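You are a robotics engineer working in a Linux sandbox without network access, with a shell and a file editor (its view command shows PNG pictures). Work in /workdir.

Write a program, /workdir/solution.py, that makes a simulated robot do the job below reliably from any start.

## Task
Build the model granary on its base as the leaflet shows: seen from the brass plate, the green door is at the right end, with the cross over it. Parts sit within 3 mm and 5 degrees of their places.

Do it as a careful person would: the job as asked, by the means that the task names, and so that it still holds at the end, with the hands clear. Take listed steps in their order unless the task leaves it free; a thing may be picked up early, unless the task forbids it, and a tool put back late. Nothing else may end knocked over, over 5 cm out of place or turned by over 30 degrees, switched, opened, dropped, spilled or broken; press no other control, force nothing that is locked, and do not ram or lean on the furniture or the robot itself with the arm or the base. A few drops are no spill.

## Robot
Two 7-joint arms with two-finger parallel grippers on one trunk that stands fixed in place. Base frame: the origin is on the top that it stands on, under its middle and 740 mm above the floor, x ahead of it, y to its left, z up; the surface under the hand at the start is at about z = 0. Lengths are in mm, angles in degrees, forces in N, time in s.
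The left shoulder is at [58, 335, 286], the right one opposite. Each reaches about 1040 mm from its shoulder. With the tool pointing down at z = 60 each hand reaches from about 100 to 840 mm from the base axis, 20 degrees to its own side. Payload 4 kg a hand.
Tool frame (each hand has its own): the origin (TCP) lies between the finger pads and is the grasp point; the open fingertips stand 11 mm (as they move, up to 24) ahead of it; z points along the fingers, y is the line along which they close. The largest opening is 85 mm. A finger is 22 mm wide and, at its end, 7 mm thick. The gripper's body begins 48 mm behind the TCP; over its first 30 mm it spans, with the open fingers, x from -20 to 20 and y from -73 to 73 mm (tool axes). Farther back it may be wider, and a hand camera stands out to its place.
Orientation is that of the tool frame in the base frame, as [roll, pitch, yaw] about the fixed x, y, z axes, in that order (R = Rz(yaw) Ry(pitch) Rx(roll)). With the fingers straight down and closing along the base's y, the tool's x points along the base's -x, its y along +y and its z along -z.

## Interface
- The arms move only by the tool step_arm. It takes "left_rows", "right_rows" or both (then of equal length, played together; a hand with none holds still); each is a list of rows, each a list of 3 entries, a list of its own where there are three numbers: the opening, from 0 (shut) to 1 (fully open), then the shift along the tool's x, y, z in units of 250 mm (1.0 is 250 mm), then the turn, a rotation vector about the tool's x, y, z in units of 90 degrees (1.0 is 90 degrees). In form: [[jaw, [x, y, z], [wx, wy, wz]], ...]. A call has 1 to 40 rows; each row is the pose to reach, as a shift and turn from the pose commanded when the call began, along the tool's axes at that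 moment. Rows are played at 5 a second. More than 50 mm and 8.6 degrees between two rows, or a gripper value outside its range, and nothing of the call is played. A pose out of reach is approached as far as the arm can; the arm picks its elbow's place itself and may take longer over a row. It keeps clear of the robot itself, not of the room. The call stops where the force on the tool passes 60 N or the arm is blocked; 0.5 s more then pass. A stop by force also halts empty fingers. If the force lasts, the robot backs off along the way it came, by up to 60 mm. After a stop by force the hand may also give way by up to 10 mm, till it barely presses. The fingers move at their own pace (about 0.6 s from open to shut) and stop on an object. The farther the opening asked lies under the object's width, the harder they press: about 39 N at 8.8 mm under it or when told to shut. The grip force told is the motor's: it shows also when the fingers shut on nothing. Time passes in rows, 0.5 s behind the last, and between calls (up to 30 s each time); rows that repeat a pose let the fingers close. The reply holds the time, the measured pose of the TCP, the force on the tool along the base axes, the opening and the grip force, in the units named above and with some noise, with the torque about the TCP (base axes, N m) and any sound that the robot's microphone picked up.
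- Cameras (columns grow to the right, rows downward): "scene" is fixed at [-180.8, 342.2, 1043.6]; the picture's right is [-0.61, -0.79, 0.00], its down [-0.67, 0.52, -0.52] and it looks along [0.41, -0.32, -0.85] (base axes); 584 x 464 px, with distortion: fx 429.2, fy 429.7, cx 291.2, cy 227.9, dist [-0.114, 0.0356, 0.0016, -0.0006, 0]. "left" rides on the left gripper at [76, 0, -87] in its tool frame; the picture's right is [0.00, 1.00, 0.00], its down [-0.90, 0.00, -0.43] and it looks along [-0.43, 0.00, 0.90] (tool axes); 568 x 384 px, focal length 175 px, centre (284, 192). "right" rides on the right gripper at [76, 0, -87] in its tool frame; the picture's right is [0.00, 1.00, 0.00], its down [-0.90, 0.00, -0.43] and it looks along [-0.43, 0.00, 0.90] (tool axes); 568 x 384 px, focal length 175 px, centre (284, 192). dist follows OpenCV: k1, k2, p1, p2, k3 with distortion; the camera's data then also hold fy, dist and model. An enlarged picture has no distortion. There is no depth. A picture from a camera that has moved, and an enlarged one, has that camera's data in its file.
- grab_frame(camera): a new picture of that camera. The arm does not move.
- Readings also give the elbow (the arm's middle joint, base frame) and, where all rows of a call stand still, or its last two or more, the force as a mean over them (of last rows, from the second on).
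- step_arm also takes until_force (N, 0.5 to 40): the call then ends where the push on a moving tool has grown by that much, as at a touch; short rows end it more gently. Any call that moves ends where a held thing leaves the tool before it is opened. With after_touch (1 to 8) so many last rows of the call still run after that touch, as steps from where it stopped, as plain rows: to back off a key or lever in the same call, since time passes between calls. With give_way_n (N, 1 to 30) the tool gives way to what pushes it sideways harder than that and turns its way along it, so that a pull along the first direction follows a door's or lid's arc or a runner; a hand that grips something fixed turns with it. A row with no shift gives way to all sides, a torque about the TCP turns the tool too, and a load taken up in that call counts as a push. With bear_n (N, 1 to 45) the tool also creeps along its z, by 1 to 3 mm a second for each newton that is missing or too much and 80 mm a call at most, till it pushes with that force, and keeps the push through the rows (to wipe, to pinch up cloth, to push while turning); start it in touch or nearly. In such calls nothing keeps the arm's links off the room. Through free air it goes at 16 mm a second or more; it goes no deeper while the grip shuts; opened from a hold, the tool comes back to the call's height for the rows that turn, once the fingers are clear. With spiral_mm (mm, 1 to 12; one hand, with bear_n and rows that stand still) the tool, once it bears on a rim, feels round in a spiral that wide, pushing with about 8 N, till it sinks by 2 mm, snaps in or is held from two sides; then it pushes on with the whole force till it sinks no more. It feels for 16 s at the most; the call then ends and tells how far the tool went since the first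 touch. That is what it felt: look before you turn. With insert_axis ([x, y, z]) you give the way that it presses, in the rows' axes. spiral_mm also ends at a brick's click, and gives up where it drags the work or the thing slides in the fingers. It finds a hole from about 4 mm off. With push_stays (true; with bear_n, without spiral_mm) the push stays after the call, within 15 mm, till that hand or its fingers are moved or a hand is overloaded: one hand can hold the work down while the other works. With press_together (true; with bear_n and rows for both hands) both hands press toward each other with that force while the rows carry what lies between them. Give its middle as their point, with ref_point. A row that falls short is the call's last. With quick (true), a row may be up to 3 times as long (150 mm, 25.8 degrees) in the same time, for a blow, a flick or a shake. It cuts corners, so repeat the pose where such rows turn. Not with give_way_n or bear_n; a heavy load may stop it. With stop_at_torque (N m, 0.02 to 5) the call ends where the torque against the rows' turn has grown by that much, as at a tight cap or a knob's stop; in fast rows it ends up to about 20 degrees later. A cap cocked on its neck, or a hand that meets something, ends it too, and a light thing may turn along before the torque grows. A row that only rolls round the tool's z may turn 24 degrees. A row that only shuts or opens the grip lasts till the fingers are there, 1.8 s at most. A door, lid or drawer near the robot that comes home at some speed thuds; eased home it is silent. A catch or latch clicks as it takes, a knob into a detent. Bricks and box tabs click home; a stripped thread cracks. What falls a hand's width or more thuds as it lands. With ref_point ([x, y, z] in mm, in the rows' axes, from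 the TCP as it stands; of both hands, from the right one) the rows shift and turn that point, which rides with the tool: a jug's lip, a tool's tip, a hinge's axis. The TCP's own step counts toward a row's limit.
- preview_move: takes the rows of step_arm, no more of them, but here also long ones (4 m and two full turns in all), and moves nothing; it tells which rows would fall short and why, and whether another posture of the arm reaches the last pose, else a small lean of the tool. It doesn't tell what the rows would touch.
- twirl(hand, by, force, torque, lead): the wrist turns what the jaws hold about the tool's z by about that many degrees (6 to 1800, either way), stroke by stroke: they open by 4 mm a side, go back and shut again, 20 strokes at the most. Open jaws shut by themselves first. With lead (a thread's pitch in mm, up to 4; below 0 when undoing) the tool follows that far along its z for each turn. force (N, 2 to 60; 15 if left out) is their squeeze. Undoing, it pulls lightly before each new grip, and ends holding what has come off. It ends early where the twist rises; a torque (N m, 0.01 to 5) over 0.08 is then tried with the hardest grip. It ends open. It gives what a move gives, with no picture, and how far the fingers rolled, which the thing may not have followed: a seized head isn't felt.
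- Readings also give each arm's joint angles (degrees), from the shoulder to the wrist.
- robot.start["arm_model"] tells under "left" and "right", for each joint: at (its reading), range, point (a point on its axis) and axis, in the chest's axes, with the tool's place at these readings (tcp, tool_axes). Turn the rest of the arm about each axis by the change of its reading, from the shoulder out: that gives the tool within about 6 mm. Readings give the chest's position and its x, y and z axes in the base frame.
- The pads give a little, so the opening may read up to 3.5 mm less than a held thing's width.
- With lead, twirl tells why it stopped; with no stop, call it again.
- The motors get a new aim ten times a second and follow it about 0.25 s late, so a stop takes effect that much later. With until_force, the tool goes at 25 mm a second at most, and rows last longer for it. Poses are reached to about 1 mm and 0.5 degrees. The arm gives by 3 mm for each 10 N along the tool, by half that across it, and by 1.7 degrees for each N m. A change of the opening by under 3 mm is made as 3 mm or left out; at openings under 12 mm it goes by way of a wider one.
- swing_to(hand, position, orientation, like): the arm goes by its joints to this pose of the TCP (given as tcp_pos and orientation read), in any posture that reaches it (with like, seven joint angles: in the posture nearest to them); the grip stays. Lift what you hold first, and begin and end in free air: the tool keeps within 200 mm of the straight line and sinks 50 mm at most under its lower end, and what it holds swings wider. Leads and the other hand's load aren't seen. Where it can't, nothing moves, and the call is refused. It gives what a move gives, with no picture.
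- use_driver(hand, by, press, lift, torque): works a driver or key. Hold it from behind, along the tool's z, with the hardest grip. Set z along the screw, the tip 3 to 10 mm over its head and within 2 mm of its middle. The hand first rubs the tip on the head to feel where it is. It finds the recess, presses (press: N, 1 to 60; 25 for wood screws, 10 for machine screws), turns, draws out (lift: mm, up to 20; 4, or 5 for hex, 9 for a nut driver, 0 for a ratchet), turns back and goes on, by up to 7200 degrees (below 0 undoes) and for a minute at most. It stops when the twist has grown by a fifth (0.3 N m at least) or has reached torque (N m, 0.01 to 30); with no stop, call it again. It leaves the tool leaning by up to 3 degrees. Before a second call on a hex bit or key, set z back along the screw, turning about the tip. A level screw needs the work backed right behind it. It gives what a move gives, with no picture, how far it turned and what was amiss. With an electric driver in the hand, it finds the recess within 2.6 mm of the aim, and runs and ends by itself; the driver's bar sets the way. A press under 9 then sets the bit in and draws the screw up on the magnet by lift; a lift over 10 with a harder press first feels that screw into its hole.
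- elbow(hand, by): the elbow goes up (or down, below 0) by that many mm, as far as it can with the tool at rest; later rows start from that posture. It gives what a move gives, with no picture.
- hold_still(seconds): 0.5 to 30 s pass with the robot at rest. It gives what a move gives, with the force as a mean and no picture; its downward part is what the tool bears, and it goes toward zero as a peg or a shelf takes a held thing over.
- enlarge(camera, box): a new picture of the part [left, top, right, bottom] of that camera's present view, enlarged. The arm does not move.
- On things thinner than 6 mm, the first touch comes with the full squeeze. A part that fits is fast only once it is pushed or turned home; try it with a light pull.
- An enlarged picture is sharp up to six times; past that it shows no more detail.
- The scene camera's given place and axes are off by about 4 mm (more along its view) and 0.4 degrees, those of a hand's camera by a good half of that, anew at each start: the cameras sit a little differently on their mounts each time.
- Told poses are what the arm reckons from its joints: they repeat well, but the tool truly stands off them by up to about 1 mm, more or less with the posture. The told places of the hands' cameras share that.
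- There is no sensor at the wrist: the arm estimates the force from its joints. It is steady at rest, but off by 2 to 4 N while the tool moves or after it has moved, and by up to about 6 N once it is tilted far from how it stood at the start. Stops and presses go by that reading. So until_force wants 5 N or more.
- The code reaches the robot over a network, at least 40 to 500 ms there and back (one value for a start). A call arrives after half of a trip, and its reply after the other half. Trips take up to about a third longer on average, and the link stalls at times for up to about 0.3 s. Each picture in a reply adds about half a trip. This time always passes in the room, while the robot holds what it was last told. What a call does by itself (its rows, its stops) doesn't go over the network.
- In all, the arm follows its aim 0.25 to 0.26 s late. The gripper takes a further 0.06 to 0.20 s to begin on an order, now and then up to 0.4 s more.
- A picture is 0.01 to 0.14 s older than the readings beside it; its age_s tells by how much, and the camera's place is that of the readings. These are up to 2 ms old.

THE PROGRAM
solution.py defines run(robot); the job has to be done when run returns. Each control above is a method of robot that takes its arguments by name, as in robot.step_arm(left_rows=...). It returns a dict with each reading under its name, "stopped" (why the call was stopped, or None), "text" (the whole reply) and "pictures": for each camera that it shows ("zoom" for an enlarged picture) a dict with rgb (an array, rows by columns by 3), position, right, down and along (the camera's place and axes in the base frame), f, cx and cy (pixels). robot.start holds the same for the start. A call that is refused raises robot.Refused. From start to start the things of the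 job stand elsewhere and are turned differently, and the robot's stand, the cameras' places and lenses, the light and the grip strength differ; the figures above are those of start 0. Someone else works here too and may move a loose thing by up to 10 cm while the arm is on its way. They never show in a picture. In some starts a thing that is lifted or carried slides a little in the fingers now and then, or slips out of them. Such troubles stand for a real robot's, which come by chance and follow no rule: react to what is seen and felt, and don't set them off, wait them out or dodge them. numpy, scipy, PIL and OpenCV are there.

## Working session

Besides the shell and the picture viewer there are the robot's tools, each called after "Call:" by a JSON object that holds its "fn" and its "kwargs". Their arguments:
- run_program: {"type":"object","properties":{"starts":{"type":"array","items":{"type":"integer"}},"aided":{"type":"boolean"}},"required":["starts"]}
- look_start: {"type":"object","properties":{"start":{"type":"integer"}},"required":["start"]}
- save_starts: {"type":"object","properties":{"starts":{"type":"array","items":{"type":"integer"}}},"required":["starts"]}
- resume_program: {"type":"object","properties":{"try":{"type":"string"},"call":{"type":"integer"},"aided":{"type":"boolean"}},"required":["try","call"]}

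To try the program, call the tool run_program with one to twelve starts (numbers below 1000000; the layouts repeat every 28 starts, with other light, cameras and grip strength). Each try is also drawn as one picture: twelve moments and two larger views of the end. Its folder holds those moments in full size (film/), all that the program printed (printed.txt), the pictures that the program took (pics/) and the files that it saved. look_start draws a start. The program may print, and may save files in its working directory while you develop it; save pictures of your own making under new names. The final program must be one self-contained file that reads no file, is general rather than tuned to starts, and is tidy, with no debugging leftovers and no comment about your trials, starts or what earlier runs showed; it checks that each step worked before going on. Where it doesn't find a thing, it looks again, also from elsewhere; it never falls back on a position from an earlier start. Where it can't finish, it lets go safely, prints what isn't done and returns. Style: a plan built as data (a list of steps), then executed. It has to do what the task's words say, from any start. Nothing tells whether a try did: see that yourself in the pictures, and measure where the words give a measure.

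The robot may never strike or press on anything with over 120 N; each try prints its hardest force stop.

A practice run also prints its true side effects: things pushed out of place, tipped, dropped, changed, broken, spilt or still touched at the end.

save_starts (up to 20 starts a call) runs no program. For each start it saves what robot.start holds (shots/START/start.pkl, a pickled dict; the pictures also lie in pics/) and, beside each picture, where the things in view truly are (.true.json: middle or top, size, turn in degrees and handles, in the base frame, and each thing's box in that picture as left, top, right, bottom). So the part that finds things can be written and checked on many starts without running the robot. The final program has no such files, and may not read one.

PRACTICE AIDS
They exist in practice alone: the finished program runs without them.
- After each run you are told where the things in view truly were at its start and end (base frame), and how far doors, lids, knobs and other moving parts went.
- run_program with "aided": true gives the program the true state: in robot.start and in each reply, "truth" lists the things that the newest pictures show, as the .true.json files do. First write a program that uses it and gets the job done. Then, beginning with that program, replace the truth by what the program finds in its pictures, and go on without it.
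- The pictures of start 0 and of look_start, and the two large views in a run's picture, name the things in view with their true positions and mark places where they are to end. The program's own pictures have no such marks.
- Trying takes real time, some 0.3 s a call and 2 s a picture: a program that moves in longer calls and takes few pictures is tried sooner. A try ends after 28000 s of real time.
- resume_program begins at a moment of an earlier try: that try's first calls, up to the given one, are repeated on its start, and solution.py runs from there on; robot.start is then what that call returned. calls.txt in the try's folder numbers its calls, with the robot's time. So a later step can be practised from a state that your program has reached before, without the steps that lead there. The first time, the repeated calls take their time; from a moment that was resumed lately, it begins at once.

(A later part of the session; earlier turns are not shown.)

View /workdir/runs/041_start68/film.png

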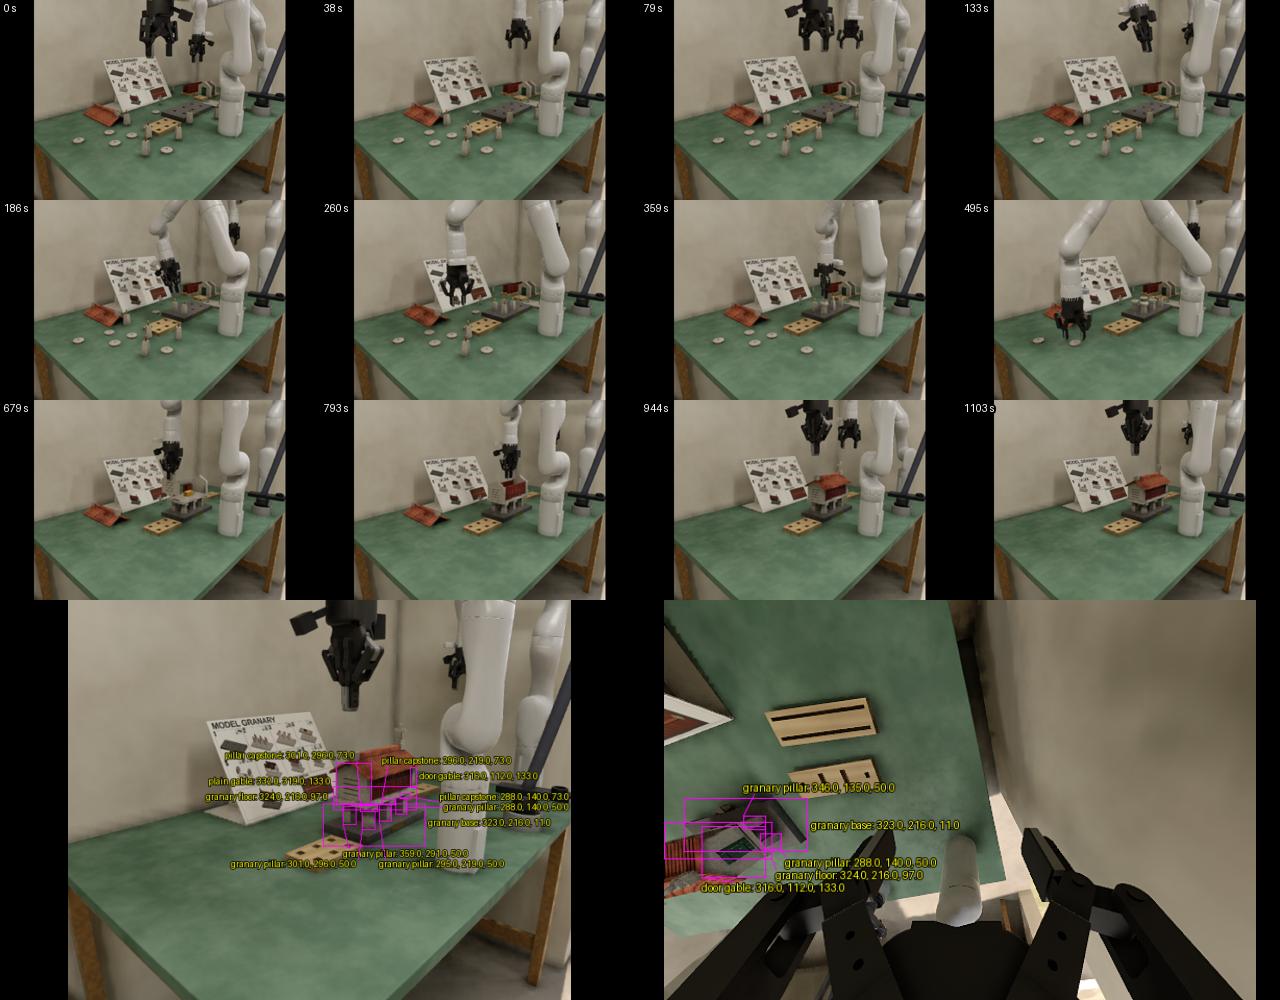

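View /workdir/runs/041_start72/film.png

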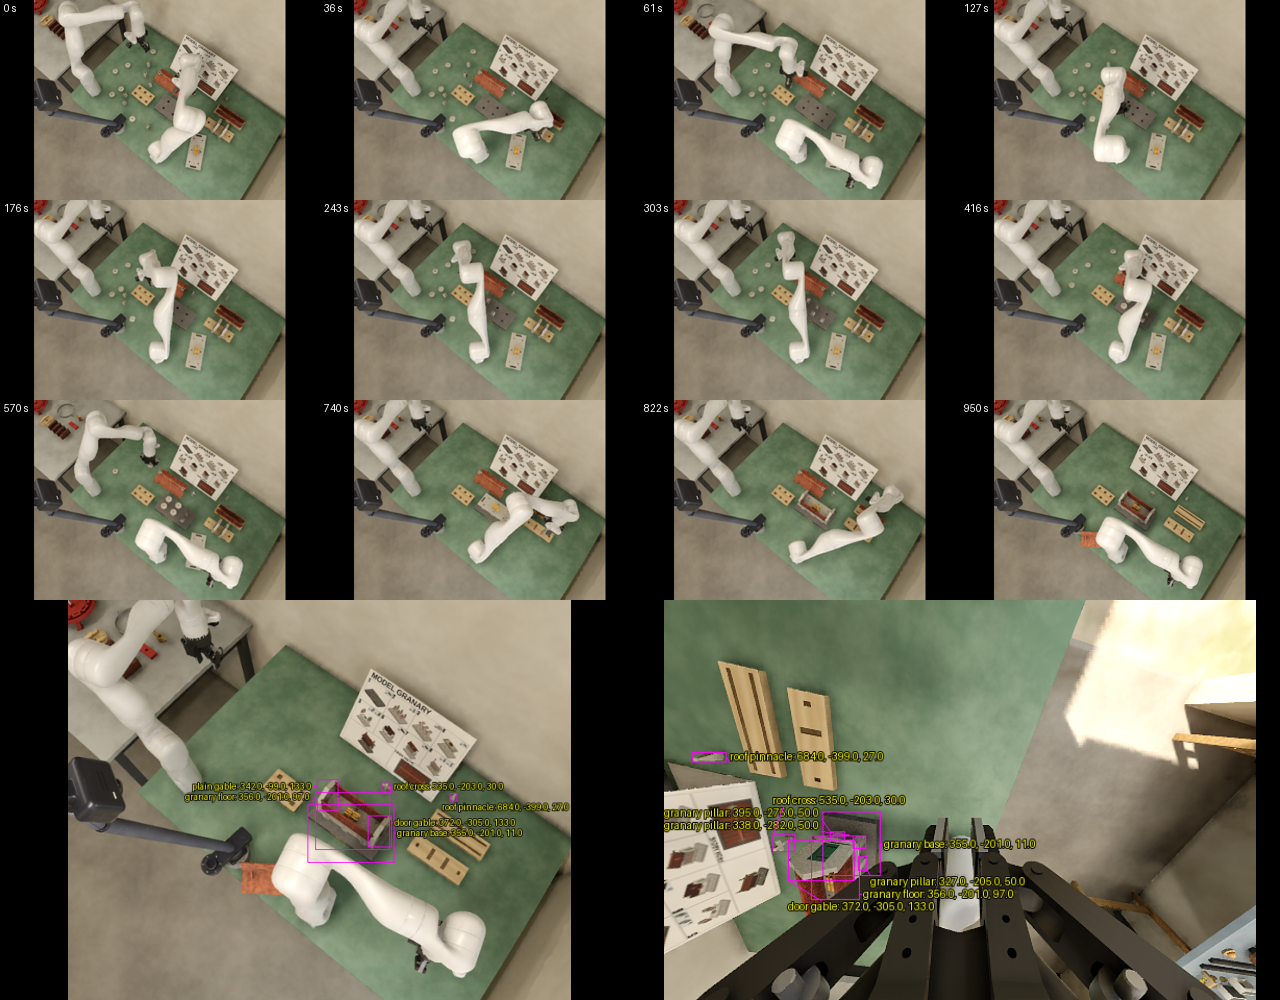

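```bash
cd /workdir; cat src/k_build.py; cat ed.py res.py e15.py inj.py e10.py
```

```text
# ---------------------------------------------------------------- handling parts

PLAIN_SIGHT = 0.4
TOUCH = 7.0


def surroundings(body, margin):
    """The corners of a box round a body."""
    corners = body.shape.corners
    return carry(body.pose, box(*zip(corners.min(0) - margin, corners.max(0) + margin)))


def nearest_alike(kind, pose, other):
    """Of the turns of a pose that look alike, the one nearest to another pose."""
    return min(pose @ kind.symmetries, key=lambda alike: apart(alike, other)[1])


def slid(start, end):
    """The pose reached by sliding on a level top from one pose toward another."""
    return nudge(start, offset(start, end) * [1, 1, 0, 0, 0, 1])


class Hands:
    """Measures, takes, passes and sets down parts, each time by sight and then by feel."""

    def __init__(self, cell):
        self.cell = cell

    def measure(self, thing, views, wide, fine, *guesses):
        """Correct a thing's pose from the views, beginning where it was and at any other guesses.
        A built thing keeps its pose if it is hidden, or if searches for it have twice led back to the same doubt."""
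        arms = self.cell.arms
        others = self.cell.bodies(thing, *(arm.load for arm in arms)) + [body for arm in arms if arm.waits for body in arm.bodies()]
        fits = [fit(Body(thing.shape, pose), views, others, freedom(wide), freedom(fine)) for pose in (thing.pose, *guesses)]
        found = max(fits, key=lambda one: one.support + 0.03 * (one is fits[0]))
        doubt = bareness(Body(thing.shape, found.pose), views, [gable.body for gable in self.cell.of_kind(DOOR_GABLE)])
        if found.support - doubt >= PLAIN_SIGHT and found.count >= 12:
            self.cell.relocate(thing, found.pose if thing.place is None else slid(thing.place, found.pose))
            thing.doubts = 0
        elif thing.place is None or found.count >= 12 and thing.doubts < 2:
            thing.doubts += 1
            raise Lost(thing)

    def measure_loose(self, thing, views, ends_free=True):
        """Measure a thing that is to be taken.  Slats and tiles are easily mistaken for ends, so a wall goes by its rack if it can."""
        steps = (-12, -6, 6, 12) if thing.kind in (WALL, ROOF) and ends_free else ()
        guesses = [thing.pose @ shift(x) for x in steps]
        if thing.kind is WALL and thing.carrier:
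            self.measure_loose(thing.carrier, views)
            self.measure(thing, views, (1.2, 1.2, 1.5, 0, 0, 0.5), (1, 1, 1.5, 0, 0, 1))
        elif plumb(thing.pose):
            self.measure(thing, views, (5, 5, 2, 0, 0, 15 if thing.kind.small else 3), (3, 3, 1.5, 0, 0, 5), *guesses)
        else:
            self.measure(thing, views, (5, 5, 3, *[10 if thing.kind.small else 4] * 3), (3, 3, 1.5, 5, 5, 5), *guesses)
            thing.pose = thing.kind.settled(thing.pose)

    def sight_whole(self, arm, touched):
        """Fit the held part in one picture: it may well have slid down, but it seldom swings round the pads."""
        shape, pose, pads = arm.load.shape, arm.pose @ arm.held, arm.pose @ PADS
        slide = np.r_[unit(UP - arm.pose[2, 1] * arm.pose[:3, 1]), 0.0, 0.0, 0.0]
        view = arm.photograph(np.vstack([surroundings(Body(shape, pose), 6.0) - drop * slide[:3] for drop in (0.0, 8.0)]))
        view.screens = view.screens[:2]

        def slid_down(drop):
            wide = np.column_stack([7 * slide, freedom((2.5, 0.7, 1, 0, 0, 0), pads)])
            fine = np.column_stack([2 * slide, freedom((0.5, 0.5, 0.3, 0.5, 0.15, 0.5), pads)])
            return fit(Body(shape, nudge(pose, -drop * slide)), [view], [], wide, fine)

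        def swung(angle, wide=(4, 0.7, 5, 1, 8, 1)):
            start = pads @ turn(y=angle) @ inverse(pads) @ pose
            return fit(Body(shape, start), [view], [], *(freedom(slack, pads, (pads - start)[:3, 3]) for slack in (wide, (2, 0.5, 2, 1, 3, 1))))

        found = slid_down(0)
        guesses = [(0.06, slid_down, 10), (0.1, slid_down, 20), (0.15, swung, 0, (1.5, 1, 1.5, 3.5, 2, 3.5))]
        for lead, guess, *amounts in guesses + [(0.2, swung, angle) for angle in (0, 13, -13, 26, -26)]:
            if found.support + lead < 0.95:
                other = guess(*amounts)
                if other.support > found.support + (lead if found.support >= PLAIN_SIGHT else lead / 2):
                    found = other
        return self.tell_side(found, view) if arm.load.kind is CAPSTONE and not touched else found, view

    def tell_side(self, found, view):
        """A capstone's rim looks the same either way up: see on which side its hole fits better."""
        poses = found.pose, found.pose @ shift(z=RIM) @ turn(x=180.0)
        same, flipped = (fit(Body(CAPSTONE.shape, pose), [view], [], freedom((2, 2, 2, 4, 4, 4)), freedom((2, 2, 2, 3, 3, 3))) for pose in poses)
        return flipped if flipped.support > max(same.support, PLAIN_SIGHT) + 0.05 else found

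    def sight_edge(self, arm, touched):
        """Fit a wall that is held edge-on in close-ups.  It may have slid; it has hardly tipped unless it was touched or hangs off its middle."""
        pose, pads, whole = arm.pose @ arm.held, arm.pose @ PADS, arm.view_from(arm.pose)
        points = np.vstack([edge_points(Body(WALL.shape, pose), whole, [], 2.0)[0], carry(arm.pose, oblong(22, 6, 24))])
        rows = whole.project(points)[:, 1]
        bands = [points[(rows >= top) & (rows < bottom)] for top, bottom in itertools.pairwise(np.linspace(rows.min(), 220.0, 4))]
        views = [arm.photograph(np.vstack([band + 8.0 * UP, band - 12.0 * UP]), margin=6.0) for band in bands if len(band)]
        for view in views:
            view.screens = view.screens[:2]

        def fitted(start, wide, fine=(0.7, 0.5, 10, 0.2, 10, 0.5)):
            return fit(Body(WALL.shape, start), views, [], *(freedom(slack, start, (pads - start)[:3, 3]) for slack in (wide, fine)))

        slid_down = fitted(pose, (0.7, 0.7, 10, 0, 0, 0), (0.7, 0.5, 6, 0.2, 0.1, 0.5))
        tipped = fitted(pose, (0.7, 0.7, 0, 0, 12, 0), (0.7, 0.5, 0.2, 0.2, 6, 0.5))
        lead = 0.005 if touched or abs((inverse(pose) @ pads)[0, 3]) > 10.0 else 0.06
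        found = tipped if tipped.support > slid_down.support + lead else slid_down
        starts = [found.pose] + [pads @ turn(y=angle) @ inverse(pads) @ pose for angle in (12, -12, 24, -24, 36, -36) if found.support < 0.7]
        both = max((fitted(start, (0.7, 0.7, 4, 0, 6, 0)) for start in starts), key=lambda one: one.support)
        return both if both.support > found.support + 0.04 else found, views[0]

    def measure_load(self, arm, touched=False):
        """Correct how the held part sits in the fingers; returns a picture of it."""
        part = arm.load
        found, view = (self.sight_edge if part.kind is WALL and arm.width < 10.0 else self.sight_whole)(arm, touched)
        as_expected = apart(found.pose, arm.pose @ arm.held)[0] < 1.5
        if found.support + 0.1 * as_expected < PLAIN_SIGHT:
            part.unwanted = True
            raise Trouble(f"the {part.kind.name} does not sit in the fingers as it should")
        arm.held, part.pose = inverse(arm.pose) @ found.pose, found.pose
        return view

    def tell_tenon(self, arm, view):
        """The pinnacle looks the same from four sides but for its tenon: see which way that stands out against the table."""
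        part = arm.load
        masks = [view.silhouette([Body(part.shape, part.pose @ turn(z=yaw))]) for yaw in (0.0, 90.0)]
        votes = [(50.0 - paints(view)[..., 0])[ndimage.binary_erosion(one & ~other)].sum() for one, other in (masks, masks[::-1])]
        if votes[1] > votes[0]:
            arm.held = arm.held @ turn(z=90.0)
            part.pose = arm.pose @ arm.held

    def vantages(self, arm, hover, things, region):
        """Free poses beside the hover; first those from which the camera sees most of the things' edges within a region, lengthwise and across."""
        obstacles, low, high = self.cell.obstacles(arm), region.min(0), region.max(0)

        def merit(pose):
            view, seen = arm.view_from(pose), 0.0
            for thing in things:
                points, stretch = edge_points(thing.body, view, self.cell.bodies(thing, arm.load), 5.0)
                inside = ((points > low) & (points < high)).all(1)
                sizes = inside * np.linalg.norm(stretch, axis=1) / np.linalg.norm(points - view.eye, axis=1)
                across = unit(np.cross(stretch, points - view.eye))[:, :2]
                seen += abs(np.linalg.det(sizes * across.T @ across)) ** 0.25
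            return seen / np.sqrt(1.0 + arm.postures([pose])[0][0])

        ways = itertools.product((50.0, 120.0, 190.0) if (high - low).max() > 200.0 else (50.0,), range(0, 360, 45), (15.0, 50.0))
        poses = sorted((shift(*carry(turn(z=heading), [far, 0.0, lift])) @ hover for far, heading, lift in ways), key=merit, reverse=True)
        return (pose for pose in poses if self.cell.room(arm, pose, arm.hand(pose, arm.width), obstacles, 14.0) >= 14.0)

    def side_view(self, arm, hover, things, region, *onward):
        """A picture of a region from beside the hover, in a list that is empty if the arm gets to no such place."""
        poses = itertools.islice(self.vantages(arm, hover, things, region), 3)
        return [arm.photograph(region)] if any(self.cell.follow_route(arm, pose, list(onward)) for pose in poses) else []

    def approach(self, arm, tool, way, things, region):
        """Go to the start of a way to a pose by a second point of view; returns the pictures of a region from both."""
        hover = shift(*way) @ tool
        self.cell.give_way(arm)
        views = self.side_view(arm, hover, things, region, hover, tool)
        self.cell.travel(arm, hover, tool)
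        return views + [arm.photograph(region)]

    def two_views(self, arm, things, region):
        """Pictures of a region from where the hand is, and from beside there."""
        return [arm.photograph(region), *self.side_view(arm, arm.aim, things, region)]

    def descend(self, arm, tool, step, vias=()):
        """Go to a pose by feel, straight or by way of others; returns how far short of it a touch ended the move."""
        path = [pose for leg in itertools.pairwise([arm.aim, *vias, tool]) for pose in between(*leg, step)]
        return apart(arm.pose, tool)[0] if arm.follow(path, until_force=TOUCH) else 0.0

    def take_hold(self, thing, hold):
        """Measure a thing and shut the fingers on it."""
        arm = hold.arm
        depth = engagement(thing.body, hold.tool, hold.grasp.width, hold.exit)
        arm.set_jaw(hold.grasp.width + GAP)
        views = self.approach(arm, hold.tool, (max(depth, 0.0) + HOVER) * hold.exit, [thing], surroundings(thing.body, 18.0))
        self.measure_loose(thing, views, hold.site.rise < 30.0)
        thing.pose = nearest_alike(thing.kind, thing.pose, hold.site.pose)
        self.shut_on(thing, hold)

    def shut_on(self, thing, hold):
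        """Bring the open fingers round a thing by feel, shut them, and see by the opening that they have it."""
        arm, width, tool = hold.arm, hold.grasp.width, thing.pose @ inverse(hold.site.pose) @ hold.tool
        depth = engagement(thing.body, tool, width, hold.exit)
        hover = shift(*(depth + HOVER) * hold.exit) @ tool
        arm.home_in(shift(*(depth + 6.0) * hold.exit) @ tool, 15.0)
        if self.descend(arm, tool, 5.0) > 2.0:
            arm.move(hover, 15.0)
            arm.shunned.append(tool)
            raise Lost(thing, "is not clear for the fingers")
        missed = offset(np.eye(4), inverse(tool) @ arm.pose)[:3] * [1, 0, 1]
        arm.set_jaw(width - 10.0)
        if abs(arm.width - width) > 4.0:
            arm.set_jaw(max(width, arm.width) + GAP)
            arm.move(hover, 15.0)
            raise Lost(thing)
        arm.load, arm.grasp = thing, hold.grasp
        arm.held = inverse(tool @ shift(*missed)) @ thing.pose

    def release(self, arm, thing, exit_=UP):
        """Let go, and draw the fingers clear."""
        arm.load = None
        arm.set_jaw(arm.grasp.width + GAP)
        arm.move(shift(*(engagement(thing.body, arm.aim, arm.width, exit_) + HOVER) * exit_) @ arm.aim, 12.0)

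    def pick(self, part, hold):
        arm = hold.arm
        self.take_hold(part, hold)
        part.carrier = None
        arm.move(shift(z=max(hold.site.rise, 8.0)) @ arm.aim, 4.0)
        arm.move(shift(*(HOVER if hold.exit is UP else 2 * HOVER) * hold.exit) @ arm.aim, 12.0)
        view = self.measure_load(arm)
        if part.kind is PINNACLE:
            self.tell_tenon(arm, view)

    def hand_over(self, part, giver, taker):
        """Hold the part out, and let go once the other hand has it."""
        self.cell.travel(giver.arm, giver.tool)
        part.pose, giver.arm.waits = giver.site.pose, True
        try:
            self.take_hold(part, taker)
            self.release(giver.arm, part, giver.exit)
        finally:
            giver.arm.waits = False
        self.measure_load(taker.arm)

    def target(self, part, site):
        """The pose at a site for a part that is held over it; one that has turned in the fingers needs its move planned anew."""
        target = nearest_alike(part.kind, site.pose, part.pose)
        if apart(target, part.pose)[1] > 12.0:
            raise Trouble(f"the {part.kind.name} has turned in the fingers")
        return target

    def set_down(self, part, hold):
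        """Lower the held part on to the table."""
        arm = hold.arm
        self.cell.travel(arm, shift(*HOVER * (hold.exit + 0.3 * UP)) @ hold.tool, hold.tool)
        with contextlib.suppress(Trouble):
            self.measure_load(arm)
        target = self.target(part, hold.site)
        if not self.descend(arm, shift(z=6.0) @ target @ inverse(arm.held), 4.0):
            self.descend(arm, shift(z=-1.0) @ target @ inverse(arm.held), 1.2)
        self.release(arm, part, hold.exit)
        part.pose, part.unwanted = target, False

    def goes_in(self, arm, target, height, step, vias=()):
        """Lower the held part by feel to a height over its place; tells whether it got there, or nearly."""
        part = arm.load
        if self.descend(arm, shift(z=height) @ target @ inverse(arm.held), step, vias) > 3.0 or height > 0.0:
            with contextlib.suppress(Trouble):
                self.measure_load(arm, touched=True)
        error = offset(shift(z=height) @ target, part.pose)
        return error[2] < 6.0 and np.linalg.norm(error[3:5]) < 3.5

    def insert(self, arm, site, vias):
        """Lower the held part into its place and let go; a small one that meets a rim feels round for its hole."""
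        part = arm.load
        self.measure_load(arm)
        target = self.target(part, site)
        first, *vias = (shift(*site.pose[:3, :3] @ via) @ target @ inverse(arm.held) for via in vias or [(site.rise + 3.0) * UP])
        arm.home_in(first)
        entered = self.goes_in(arm, target, max(site.rise - 14.0, -0.3), 1.2, vias)
        if not entered and part.kind.small:
            arm.follow([arm.aim] * 2, bear_n=8.0, spiral_mm=2.5, insert_axis=(-UP @ arm.aim[:3, :3]).tolist())
            entered = self.goes_in(arm, slid(target, part.pose), -0.3, 1.2)
        elif entered and site.rise > 14.0:
            entered = self.goes_in(arm, target, -0.3, 2.5)
        if not entered:
            arm.move(shift(z=site.rise + HOVER + target[2, 3] - part.pose[2, 3]) @ arm.aim, 8.0)
            part.refusals += 1
            part.unwanted |= part.refusals % (4 if part.kind is PINNACLE else 2) == 0
            if part.kind is PINNACLE and part.refusals % 2 == 0:
                arm.held = arm.held @ turn(z=90.0)
            raise Trouble(f"the {part.kind.name} does not go in")
        part.unwanted = False
        self.release(arm, part)

    def sits_true(self, arm, part, place):
        """Whether a part is seen to sit level and right down in its place."""
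        self.measure(part, self.two_views(arm, [part], surroundings(part.body, 15.0)), (3, 3, 3, 3, 3, 3), (2, 2, 1, 1, 1, 2), place)
        part.pose = nearest_alike(part.kind, part.pose, place)
        error = offset(place, part.pose)
        return max(np.linalg.norm(error[:2]), abs(error[2]), np.linalg.norm(error[3:5])) < 4.0

    def slide(self, rack, leg):
        """Slide a rack a little way over the table."""
        arm = leg.pick.arm
        self.take_hold(rack, leg.pick)
        arm.load, rack.shifted = None, True
        move = offset(arm.aim, shift(z=0.5) @ slid(rack.pose, leg.put.site.pose) @ inverse(arm.held))
        arm.follow([nudge(arm.aim, move * share) for share in np.linspace(0.0, 1.0, 20)], until_force=20.0)
        self.cell.relocate(rack, slid(rack.pose, arm.pose @ arm.held))
        self.release(arm, rack, leg.put.exit)
        self.measure(rack, self.two_views(arm, [rack], surroundings(rack.body, 20.0)), (12, 12, 0, 0, 0, 8), (3, 3, 0, 0, 0, 3))

    def push(self, part, leg):
        """Push a lying part along with the shut fingers, and look where it has got to."""
        arm = leg.pick.arm
        arm.set_jaw(0.0)
        self.cell.travel(arm, shift(z=2 * HOVER) @ leg.pick.tool, leg.pick.tool, leg.put.tool)
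        if not self.descend(arm, leg.pick.tool, 4.0):
            self.descend(arm, leg.put.tool, 5.0)
            part.pose = shift(*(arm.pose - leg.pick.tool)[:2, 3]) @ part.pose
        arm.move(shift(*2 * HOVER * UP - 5.0 * unit((leg.put.tool - leg.pick.tool)[:3, 3])) @ arm.aim, 12.0)
        self.cell.search(part)

    def put_aside(self, part, added=()):
        """Set the held part on the open table, clear also of some added bodies."""
        leg = Planner(self.cell, part, added=added).aside()
        if leg is None:
            raise Trouble(f"there is no place for the {part.kind.name}")
        self.set_down(part, leg.put)

    def withdraw(self):
        """Put down whatever a hand still holds, and take both hands clear."""
        for arm in sorted(self.cell.arms, key=lambda arm: arm.load is None):
            with contextlib.suppress(Trouble):
                if arm.load:
                    self.put_aside(arm.load)
            with contextlib.suppress(Trouble):
                if arm.load:
                    self.descend(arm, shift(z=-lowest(arm.load.body)) @ arm.aim, 4.0)
                    self.release(arm, arm.load)
            with contextlib.suppress(Trouble):
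                self.cell.park(arm)


def sub(f,a,b,n=1):
    f=f if '/' in f or f.endswith('.py') else __import__('glob').glob(f'/workdir/src/{f}_*.py')[0]
    s=open(f).read(); assert s.count(a)>=1,(f,a); assert n!=1 or s.count(a)==1,('many',f,a); open(f,'w').write(s.replace(a,b))
def func(f,name,new):
    "replace a def (method or function) by name"
    import re
    f=__import__('glob').glob(f'/workdir/src/{f}_*.py')[0]; L=open(f).read().split('\n')
    i=[k for k,l in enumerate(L) if re.match(r'\s*(def|class) %s[(:]'%name,l)]; assert len(i)==1,(name,i); i=i[0]
    ind=len(L[i])-len(L[i].lstrip()); j=i+1
    while j<len(L) and (not L[j].strip() or len(L[j])-len(L[j].lstrip())>ind): j+=1
    while not L[j-1].strip(): j-=1
    if new is None:
        while j<len(L) and not L[j].strip(): j+=1
    open(f,'w').write('\n'.join(L[:i]+([] if new is None else new.strip('\n').split('\n'))+L[j:]))
"res.py RUN CALL tail.py : solution.py that goes on from a saved state (for resume_program)"
import sys,glob,pickle,zlib,base64,cv2
run='/workdir/runs/'+sys.argv[1]; st=pickle.load(open(run+'/start.pkl','rb')); st.pop('truth',None)
for p in st['pictures'].values(): p['rgb']=cv2.imencode('.jpg',p['rgb'])[1]
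S=pickle.load(open(sorted(glob.glob(run+'/states/%04d_*'%int(sys.argv[2])))[0],'rb'))
blob=base64.b64encode(zlib.compress(pickle.dumps((st,S))))
open('/workdir/solution.py','w').write(open('/workdir/core.py').read()+open('/workdir/devlog.py').read()+'''
def resumed(robot):
    st,S=pickle.loads(zlib.decompress(base64.b64decode(%r)))
    for p in st['pictures'].values(): p['rgb']=cv2.imdecode(p['rgb'],-1)
    pickle.dump(st,open('start.pkl','wb'))
    return restore(Spy(robot),st,S)
'''%blob+''.join(open(f).read() for f in sys.argv[3:]))
def run(robot):
    "go on with the work from the saved state, for a few steps"
    global PLAN
    b=resumed(robot); PLAN=PLAN[:b.done+STEPS]
    try: b.work()
    except Trouble as e: print('STOP',e)
    except Exception: print('CRASH'); log(traceback.format_exc())
    keep(b,'end'); _print('built',len(b.built)-1,'t %.0f'%NOW[0],' | '.join(SUMMARY)[-600:])
STEPS=1

# ---- dev only: forced drops
import random, hashlib
CHANCE = dict(pillar=.1, capstone=.12, floor=.4, wall=.4, roof=.4, cross=.5, pinnacle=.5, **{'door gable': .4, 'plain gable': .4})
class Dropper:
    def __init__(s, r):
        s.r, s.start, s.Refused, s.left = r, r.start, r.Refused, {}
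        s.dice = random.Random(hashlib.md5(r.start['pictures']['scene']['rgb'][::50, ::50].tobytes()).hexdigest()); s.done = set()
        def picked(h, r_, part, hold):
            s.left[hold.arm.name] = None
            if id(part) not in s.done and s.dice.random() < CHANCE[part.kind.name]: s.left[hold.arm.name] = s.dice.uniform(5, 420)
            s.done.add(id(part))
        wrap_method(Hands, 'pick', None, picked)
    def __getattr__(s, n): return getattr(s.r, n)
    def step_arm(s, **k):
        for arm in ARMS:
            rows = k.get(arm.name + '_rows')
            if rows and arm.load and s.left.get(arm.name) and len(k) == 1:
                way = np.cumsum(np.linalg.norm(np.diff([[0, 0, 0]] + [r[1] for r in rows], axis=0), axis=1)) * 250
                if way[-1] < s.left[arm.name]: s.left[arm.name] -= way[-1]; continue
                n = int(np.searchsorted(way, s.left[arm.name])); s.left[arm.name] = None; wide = min(1, (arm.width + 7) / 85)
                rows = rows[:n + 2]; log('   FORCED DROP')
                s.r.step_arm(**{arm.name + '_rows': rows[:n] + [[wide, *r[1:]] for r in rows[n:] + rows[-1:]]}); CALLS[0] += 1
                rep = s.r.step_arm(**{arm.name + '_rows': [[rows[0][0], [0, 0, 0], [0, 0, 0]]]})
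                if rep[arm.name + '_gripper_width'] < arm.width - 3: rep['stopped'] = 'the held thing left the tool'
                else: rep['stopped'] = 'caught again'
                return rep
        return s.r.step_arm(**k)
_plain = run
def run(robot): _plain(Dropper(robot))
_run = run
def run(robot):
    robot=Spy(robot); pickle.dump(robot.start,open('start.pkl','wb')); B=[]
    wrap_method(Builder,'survey',lambda b,s: B.append(b),lambda b,r,s: log('missing',[t.kind.name for t in b.cell.things if t.lost],[offset(np.eye(4),a.mount) for a in b.cell.arms]))
    try: _run(robot)
    except Exception: print('CRASH'); log(traceback.format_exc())
    keep(B[0],'end'); _print('built',len(B[0].built)-1,'t %.0f'%NOW[0],' | '.join(dict.fromkeys(s.replace('slipped out of fingers','slip') for s in SUMMARY))[-600:])
```

```bash
cd /workdir; cat src/f_arm.py | sed -n 1,226p
```

```text
# ---------------------------------------------------------------- one arm

UPPER_ARM, FOREARM, FULL_REACH = 421.0, 314.5, 728.0


def between(start, end, step):
    """Poses along the straight way from one pose to another, the last included."""
    move = offset(start, end)
    count = int(max(1, np.ceil(np.linalg.norm(move[:3]) / step), np.ceil(np.linalg.norm(move[3:]) / 7.0)))
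    return [nudge(start, move * k / count) for k in range(1, count + 1)]


class Arm:
    """Moves one hand, and takes its pictures."""

    def __init__(self, robot, name):
        self.robot, self.name = robot, name
        model = robot.start["arm_model"][name]
        self.shoulder = np.array([*model["point"][0][:2], model["point"][1][2]]) + robot.start["chest position"]
        self.side = np.sign(self.shoulder[1])
        self.column = Shape([loft(*(circle(98, z, *self.shoulder[:2], 12) for z in (0, 335)))])
        self.mount = np.eye(4)
        self.tint = self.load = self.held = self.grasp = None
        self.shunned, self.waits = [], False
        self.read(robot.start)
        self.aim, self.jaw = self.pose, min(self.width, OPENING)
        self.lens = inverse(self.pose) @ View(robot.start["pictures"][name]).told

    def read(self, reply):
        self.pose = shift(*reply[self.name + "_tcp_pos"])
        self.pose[:3, :3] = Rotation.from_euler("xyz", reply[self.name + "_orientation"], degrees=True).as_matrix()
        self.width = reply[self.name + "_gripper_width"]
        self.squeeze = reply[self.name + "_finger_force"]
        self.force = np.array(reply[self.name + "_ft_force"])
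        self.joints = np.array(reply[self.name + "_joint angles"])
        self.elbow = np.array(reply[self.name + "_elbow"])

    def rows(self, poses):
        rows, spin = [], np.zeros(3)
        for pose in poses:
            move = offset(np.eye(4), inverse(self.aim) @ pose)
            spin = min((move[3:] + 360.0 * k * unit(move[3:]) for k in (0, -1, 1)), key=lambda s: np.linalg.norm(s - spin))
            rows.append([self.jaw / OPENING, (move[:3] / 250).tolist(), (spin / 90).tolist()])
        return {self.name + "_rows": rows}

    def can_follow(self, poses):
        """Whether the robot's own preview finds the poses in reach and clear of itself."""
        try:
            reply = self.robot.preview_move(**self.rows(poses))
        except self.robot.Refused:
            return False
        return not any("short" in key for key in reply)

    def follow(self, poses, **options):
        """Play the poses as rows; returns why the arm stopped early, if it did."""
        while poses:
            count = next((k for k, pose in enumerate(poses[:40]) if apart(self.aim, pose)[1] > 120.0), 40)
            part, poses = poses[:count], poses[count:]
            reply = self.robot.step_arm(**self.rows(part), **options)
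            self.read(reply)
            distance, angle = apart(self.pose, part[-1])
            stopped = reply["stopped"] or ("fell short" if distance > 4.0 + 0.02 * apart(self.aim, self.pose)[0] or angle > 2.0 else None)
            self.aim = self.pose if stopped or distance > 4.0 or options.get("bear_n") else part[-1]
            self.watch_load(stopped)
            if stopped:
                return stopped
        return None

    def watch_load(self, stopped):
        """Keep up with where the held part is, and notice if it has gone."""
        if self.load:
            part = self.load
            part.pose = self.pose @ self.held
            if self.width < self.grasp.width - 4.5 or "left the tool" in (stopped or ""):
                self.load = None
                raise Lost(part, "slipped out of the fingers")

    def move(self, goal, step=40.0, **options):
        return self.follow(between(self.aim, goal, step), **options)

    def home_in(self, goal, step=8.0):
        """Move to a pose, and take up what the readings then show to be left."""
        for _ in range(5):
            self.move(goal, step)
            error = offset(self.pose, goal)
            if np.abs(error[:2] @ self.level_axes()).max() < 0.55 and np.abs(error[3:]).max() < 0.45:
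                return
            self.aim = self.pose

    def level_axes(self):
        """The line of closing and the one across it, on the table's plane."""
        return turn(z=bearing(self.pose[:, 1]))[:2, :2]

    def set_jaw(self, width):
        self.jaw = float(np.clip(width, 0.0, OPENING))
        self.follow([self.aim])

    def untwist(self):
        """Bring the elbow back over the line from shoulder to wrist; the tool ends where it began."""
        like = self.joints.copy()
        like[0], like[2] = -self.side * bearing(carry(self.aim, -WRIST * UP) - self.shoulder), 0.0
        angles = Rotation.from_matrix(self.aim[:3, :3]).as_euler("xyz", degrees=True)
        try:
            reply = self.robot.swing_to(hand=self.name, position=self.aim[:3, 3].tolist(), orientation=angles.tolist(), like=like.tolist())
        except self.robot.Refused:
            return
        self.read(reply)
        self.aim = self.pose if reply["stopped"] else self.aim
        self.watch_load(reply["stopped"])

    def polar(self, pose):
        """A pose about the shoulder: radius, azimuth, height, the tool's lean (two) and its spin from mid range."""
        reach = pose[:2, 3] - self.shoulder[:2]
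        local = turn(z=-bearing(reach)) @ pose
        axis = np.cross(-UP, local[:3, 2])
        lean = unit(axis) * np.degrees(np.arctan2(np.linalg.norm(axis), -local[2, 2]))
        spin = bearing((turn(*-lean) @ local)[:3, 0])
        return np.array([np.linalg.norm(reach), bearing(reach), pose[2, 3], lean[0], lean[1], spin])

    def cartesian(self, polar):
        radius, azimuth, height, lean_x, lean_y, spin = polar
        foot = shift(*self.shoulder[:2]) @ turn(z=azimuth) @ shift(radius, 0.0, height)
        return foot @ turn(lean_x, lean_y) @ turn(z=spin + 180.0) @ DOWN

    def wound(self, pose, spin):
        """A pose in polar form, its spin counted the way round that comes nearest to a spin of the wrist."""
        polar = self.polar(pose)
        polar[5] = spin + wrap(polar[5] - spin)
        return polar

    def polar_now(self):
        return self.wound(self.aim, -self.side * (self.joints[6] + self.joints[4] * np.cos(np.radians(self.joints[5]))))

    def arc(self, start, end, rate=1.0):
        """Poses from one polar pose to another, so many to a row's length; the last is included."""
        change = end - start
        length = np.linalg.norm([change[0], np.radians(change[1]) * max(start[0], end[0]), change[2]])
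        angle = np.linalg.norm(change[3:5]) + abs(change[5] + change[1]) + 0.3 * abs(change[1])
        count = int(np.ceil(rate * max(length / 42.0, angle / 7.5)))
        return [self.cartesian(start + change * k / count) for k in range(1, count + 1)]

    def raised(self, polar, height):
        """The polar pose at another height, drawn in as far as the arm's reach asks."""
        polar = np.array([polar[0], polar[1], height, *polar[3:]])
        while polar[0] > 400.0 and np.linalg.norm(carry(self.cartesian(polar), -WRIST * UP) - self.shoulder) > FULL_REACH - 3.0:
            polar[0] -= 5.0
        return polar

    def swivelled(self, poses, swivel):
        """For tool poses and swivels of the elbow: the wrist's three angles, its distance from the shoulder, and the elbow's place."""
        poses, swivel = np.asarray(poses)[:, None], np.radians(swivel)[:, None]
        tool = poses[..., :3, 2]
        reach = poses[..., :3, 3] - WRIST * tool - self.shoulder
        span = np.linalg.norm(reach, axis=-1, keepdims=True)
        ahead = reach / span
        side = unit(np.cross(UP, ahead))
        out = np.minimum((span ** 2 + UPPER_ARM ** 2 - FOREARM ** 2) / (2 * span), UPPER_ARM - 0.1)
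        elbow = out * ahead + np.sqrt(UPPER_ARM ** 2 - out ** 2) * (np.cos(swivel) * np.cross(ahead, side) + np.sin(swivel) * side)
        fore = unit(reach - elbow)
        hinge, wrist = unit(np.cross(elbow, fore)), unit(np.cross(fore, tool))
        roll, bend = np.arccos(np.clip([(hinge * wrist).sum(-1), (fore * tool).sum(-1)], -1, 1))
        spin = np.arctan2((wrist * poses[..., :3, 0]).sum(-1), -(wrist * poses[..., :3, 1]).sum(-1))
        return *np.degrees([roll, bend, spin]), span[..., 0], self.shoulder + elbow

    def postures(self, poses):
        """For tool poses: how awkward the best posture is (0 is easy, infinite is none), its elbow's place and its wrist's spin."""
        swivel = np.arange(-60.0, 61.0, 10.0)
        roll, bend, spin, span, elbow = self.swivelled(poses, swivel)
        cost = (swivel / 68.75) ** 2 + (roll / 120.0) ** 2
        for excess in ((20.0 - bend) / 15.0, (bend - 100.0) / 12.0, (abs(spin) - 135.0) / 25.0, (span - 700.0) / 28.0, (275.0 - span) / 23.0):
            cost += np.maximum(excess, 0.0) ** 2
        cost[(roll > 160.0) | (bend > 113.0) | (abs(spin) > 168.0) | (span < 252.0) | (span > FULL_REACH)] = np.inf
        best = np.arange(len(cost)), cost.argmin(1)
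        return cost[best], elbow[best], spin[best]

    def at_ease(self, pose):
        """Whether the wrist is well bent and far from the end of its turn, so that the elbow has no cause to swing out."""
        _, bend, spin, _, _ = self.swivelled([pose], [0.0])
        return bend.item() > 30.0 and abs(spin.item()) < 120.0

    def strain(self, poses, hovers):
        """How awkward it is to work at tool poses, coming from others."""
        strain = np.maximum(self.postures(poses)[0], self.postures(hovers)[0])
        strain += (np.maximum(-self.side * poses[:, 1, 3] - 40.0, 0.0) / 110.0) ** 2
        for shunned in self.shunned:
            near = np.linalg.norm(poses[:, :2, 3] - shunned[:2, 3], axis=1) < 70.0
            strain += near * np.where(np.einsum("kij,ij->k", poses[:, :3, :3], shunned[:3, :3]) > 2.9, 30.0, 6.0)
        return strain

    def links(self, pose, elbow):
        """The arm from the table to the wrist."""
        pieces = [self.column.corners, strut(self.shoulder, elbow, 120), strut(elbow, carry(pose, -WRIST * UP), 110)]
        return Body(Shape(pieces), np.eye(4))

    def hand(self, pose, width):
        """The gripper at a pose, with what it holds."""
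        bodies = [Body(shape, pose) for shape in gripper(width)]
        return bodies + ([Body(self.load.shape, pose @ self.held)] if self.load else [])

    def bodies(self):
        """The whole arm as it stands."""
        return [self.links(self.pose, self.elbow)] + [Body(shape, self.pose) for shape in (*gripper(self.width), CAMERA_CASE)]

    def view_from(self, pose):
        """A blank view with the tool at a pose, to tell what it would show."""
        axes = dict(zip(("right", "down", "along", "position"), (pose @ self.lens)[:3].T))
        blank = dict(axes, rgb=np.zeros((384, 568, 3), np.uint8), f=175.3, cx=284.0, cy=192.0)
        return View(blank, self.mount, self.hand(pose, self.width))

    def enlarge(self, box_):
        reply = self.robot.enlarge(camera=self.name, box=[float(side) for side in box_])
        view = View(reply["pictures"]["zoom"], self.mount)
        self.pose = view.told @ inverse(self.lens)
        view.screens = self.hand(self.pose, self.width)
        view.tint = self.tint
        return view

    def photograph(self, points, margin=0.0):
        """A picture enlarged as far as it can be with the points, and a margin of pixels, in it."""
        whole = self.view_from(self.pose)
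        pixels = np.clip(whole.project(points), 0, whole.size)
        half = whole.size / 2 * np.clip(((np.ptp(pixels, axis=0) + 2 * margin) / whole.size).max(), 1 / 6, 1.0)
        middle = np.clip((pixels.min(0) + pixels.max(0)) / 2, half, whole.size - half)
        return self.enlarge([*(middle - half), *(middle + half)])
```

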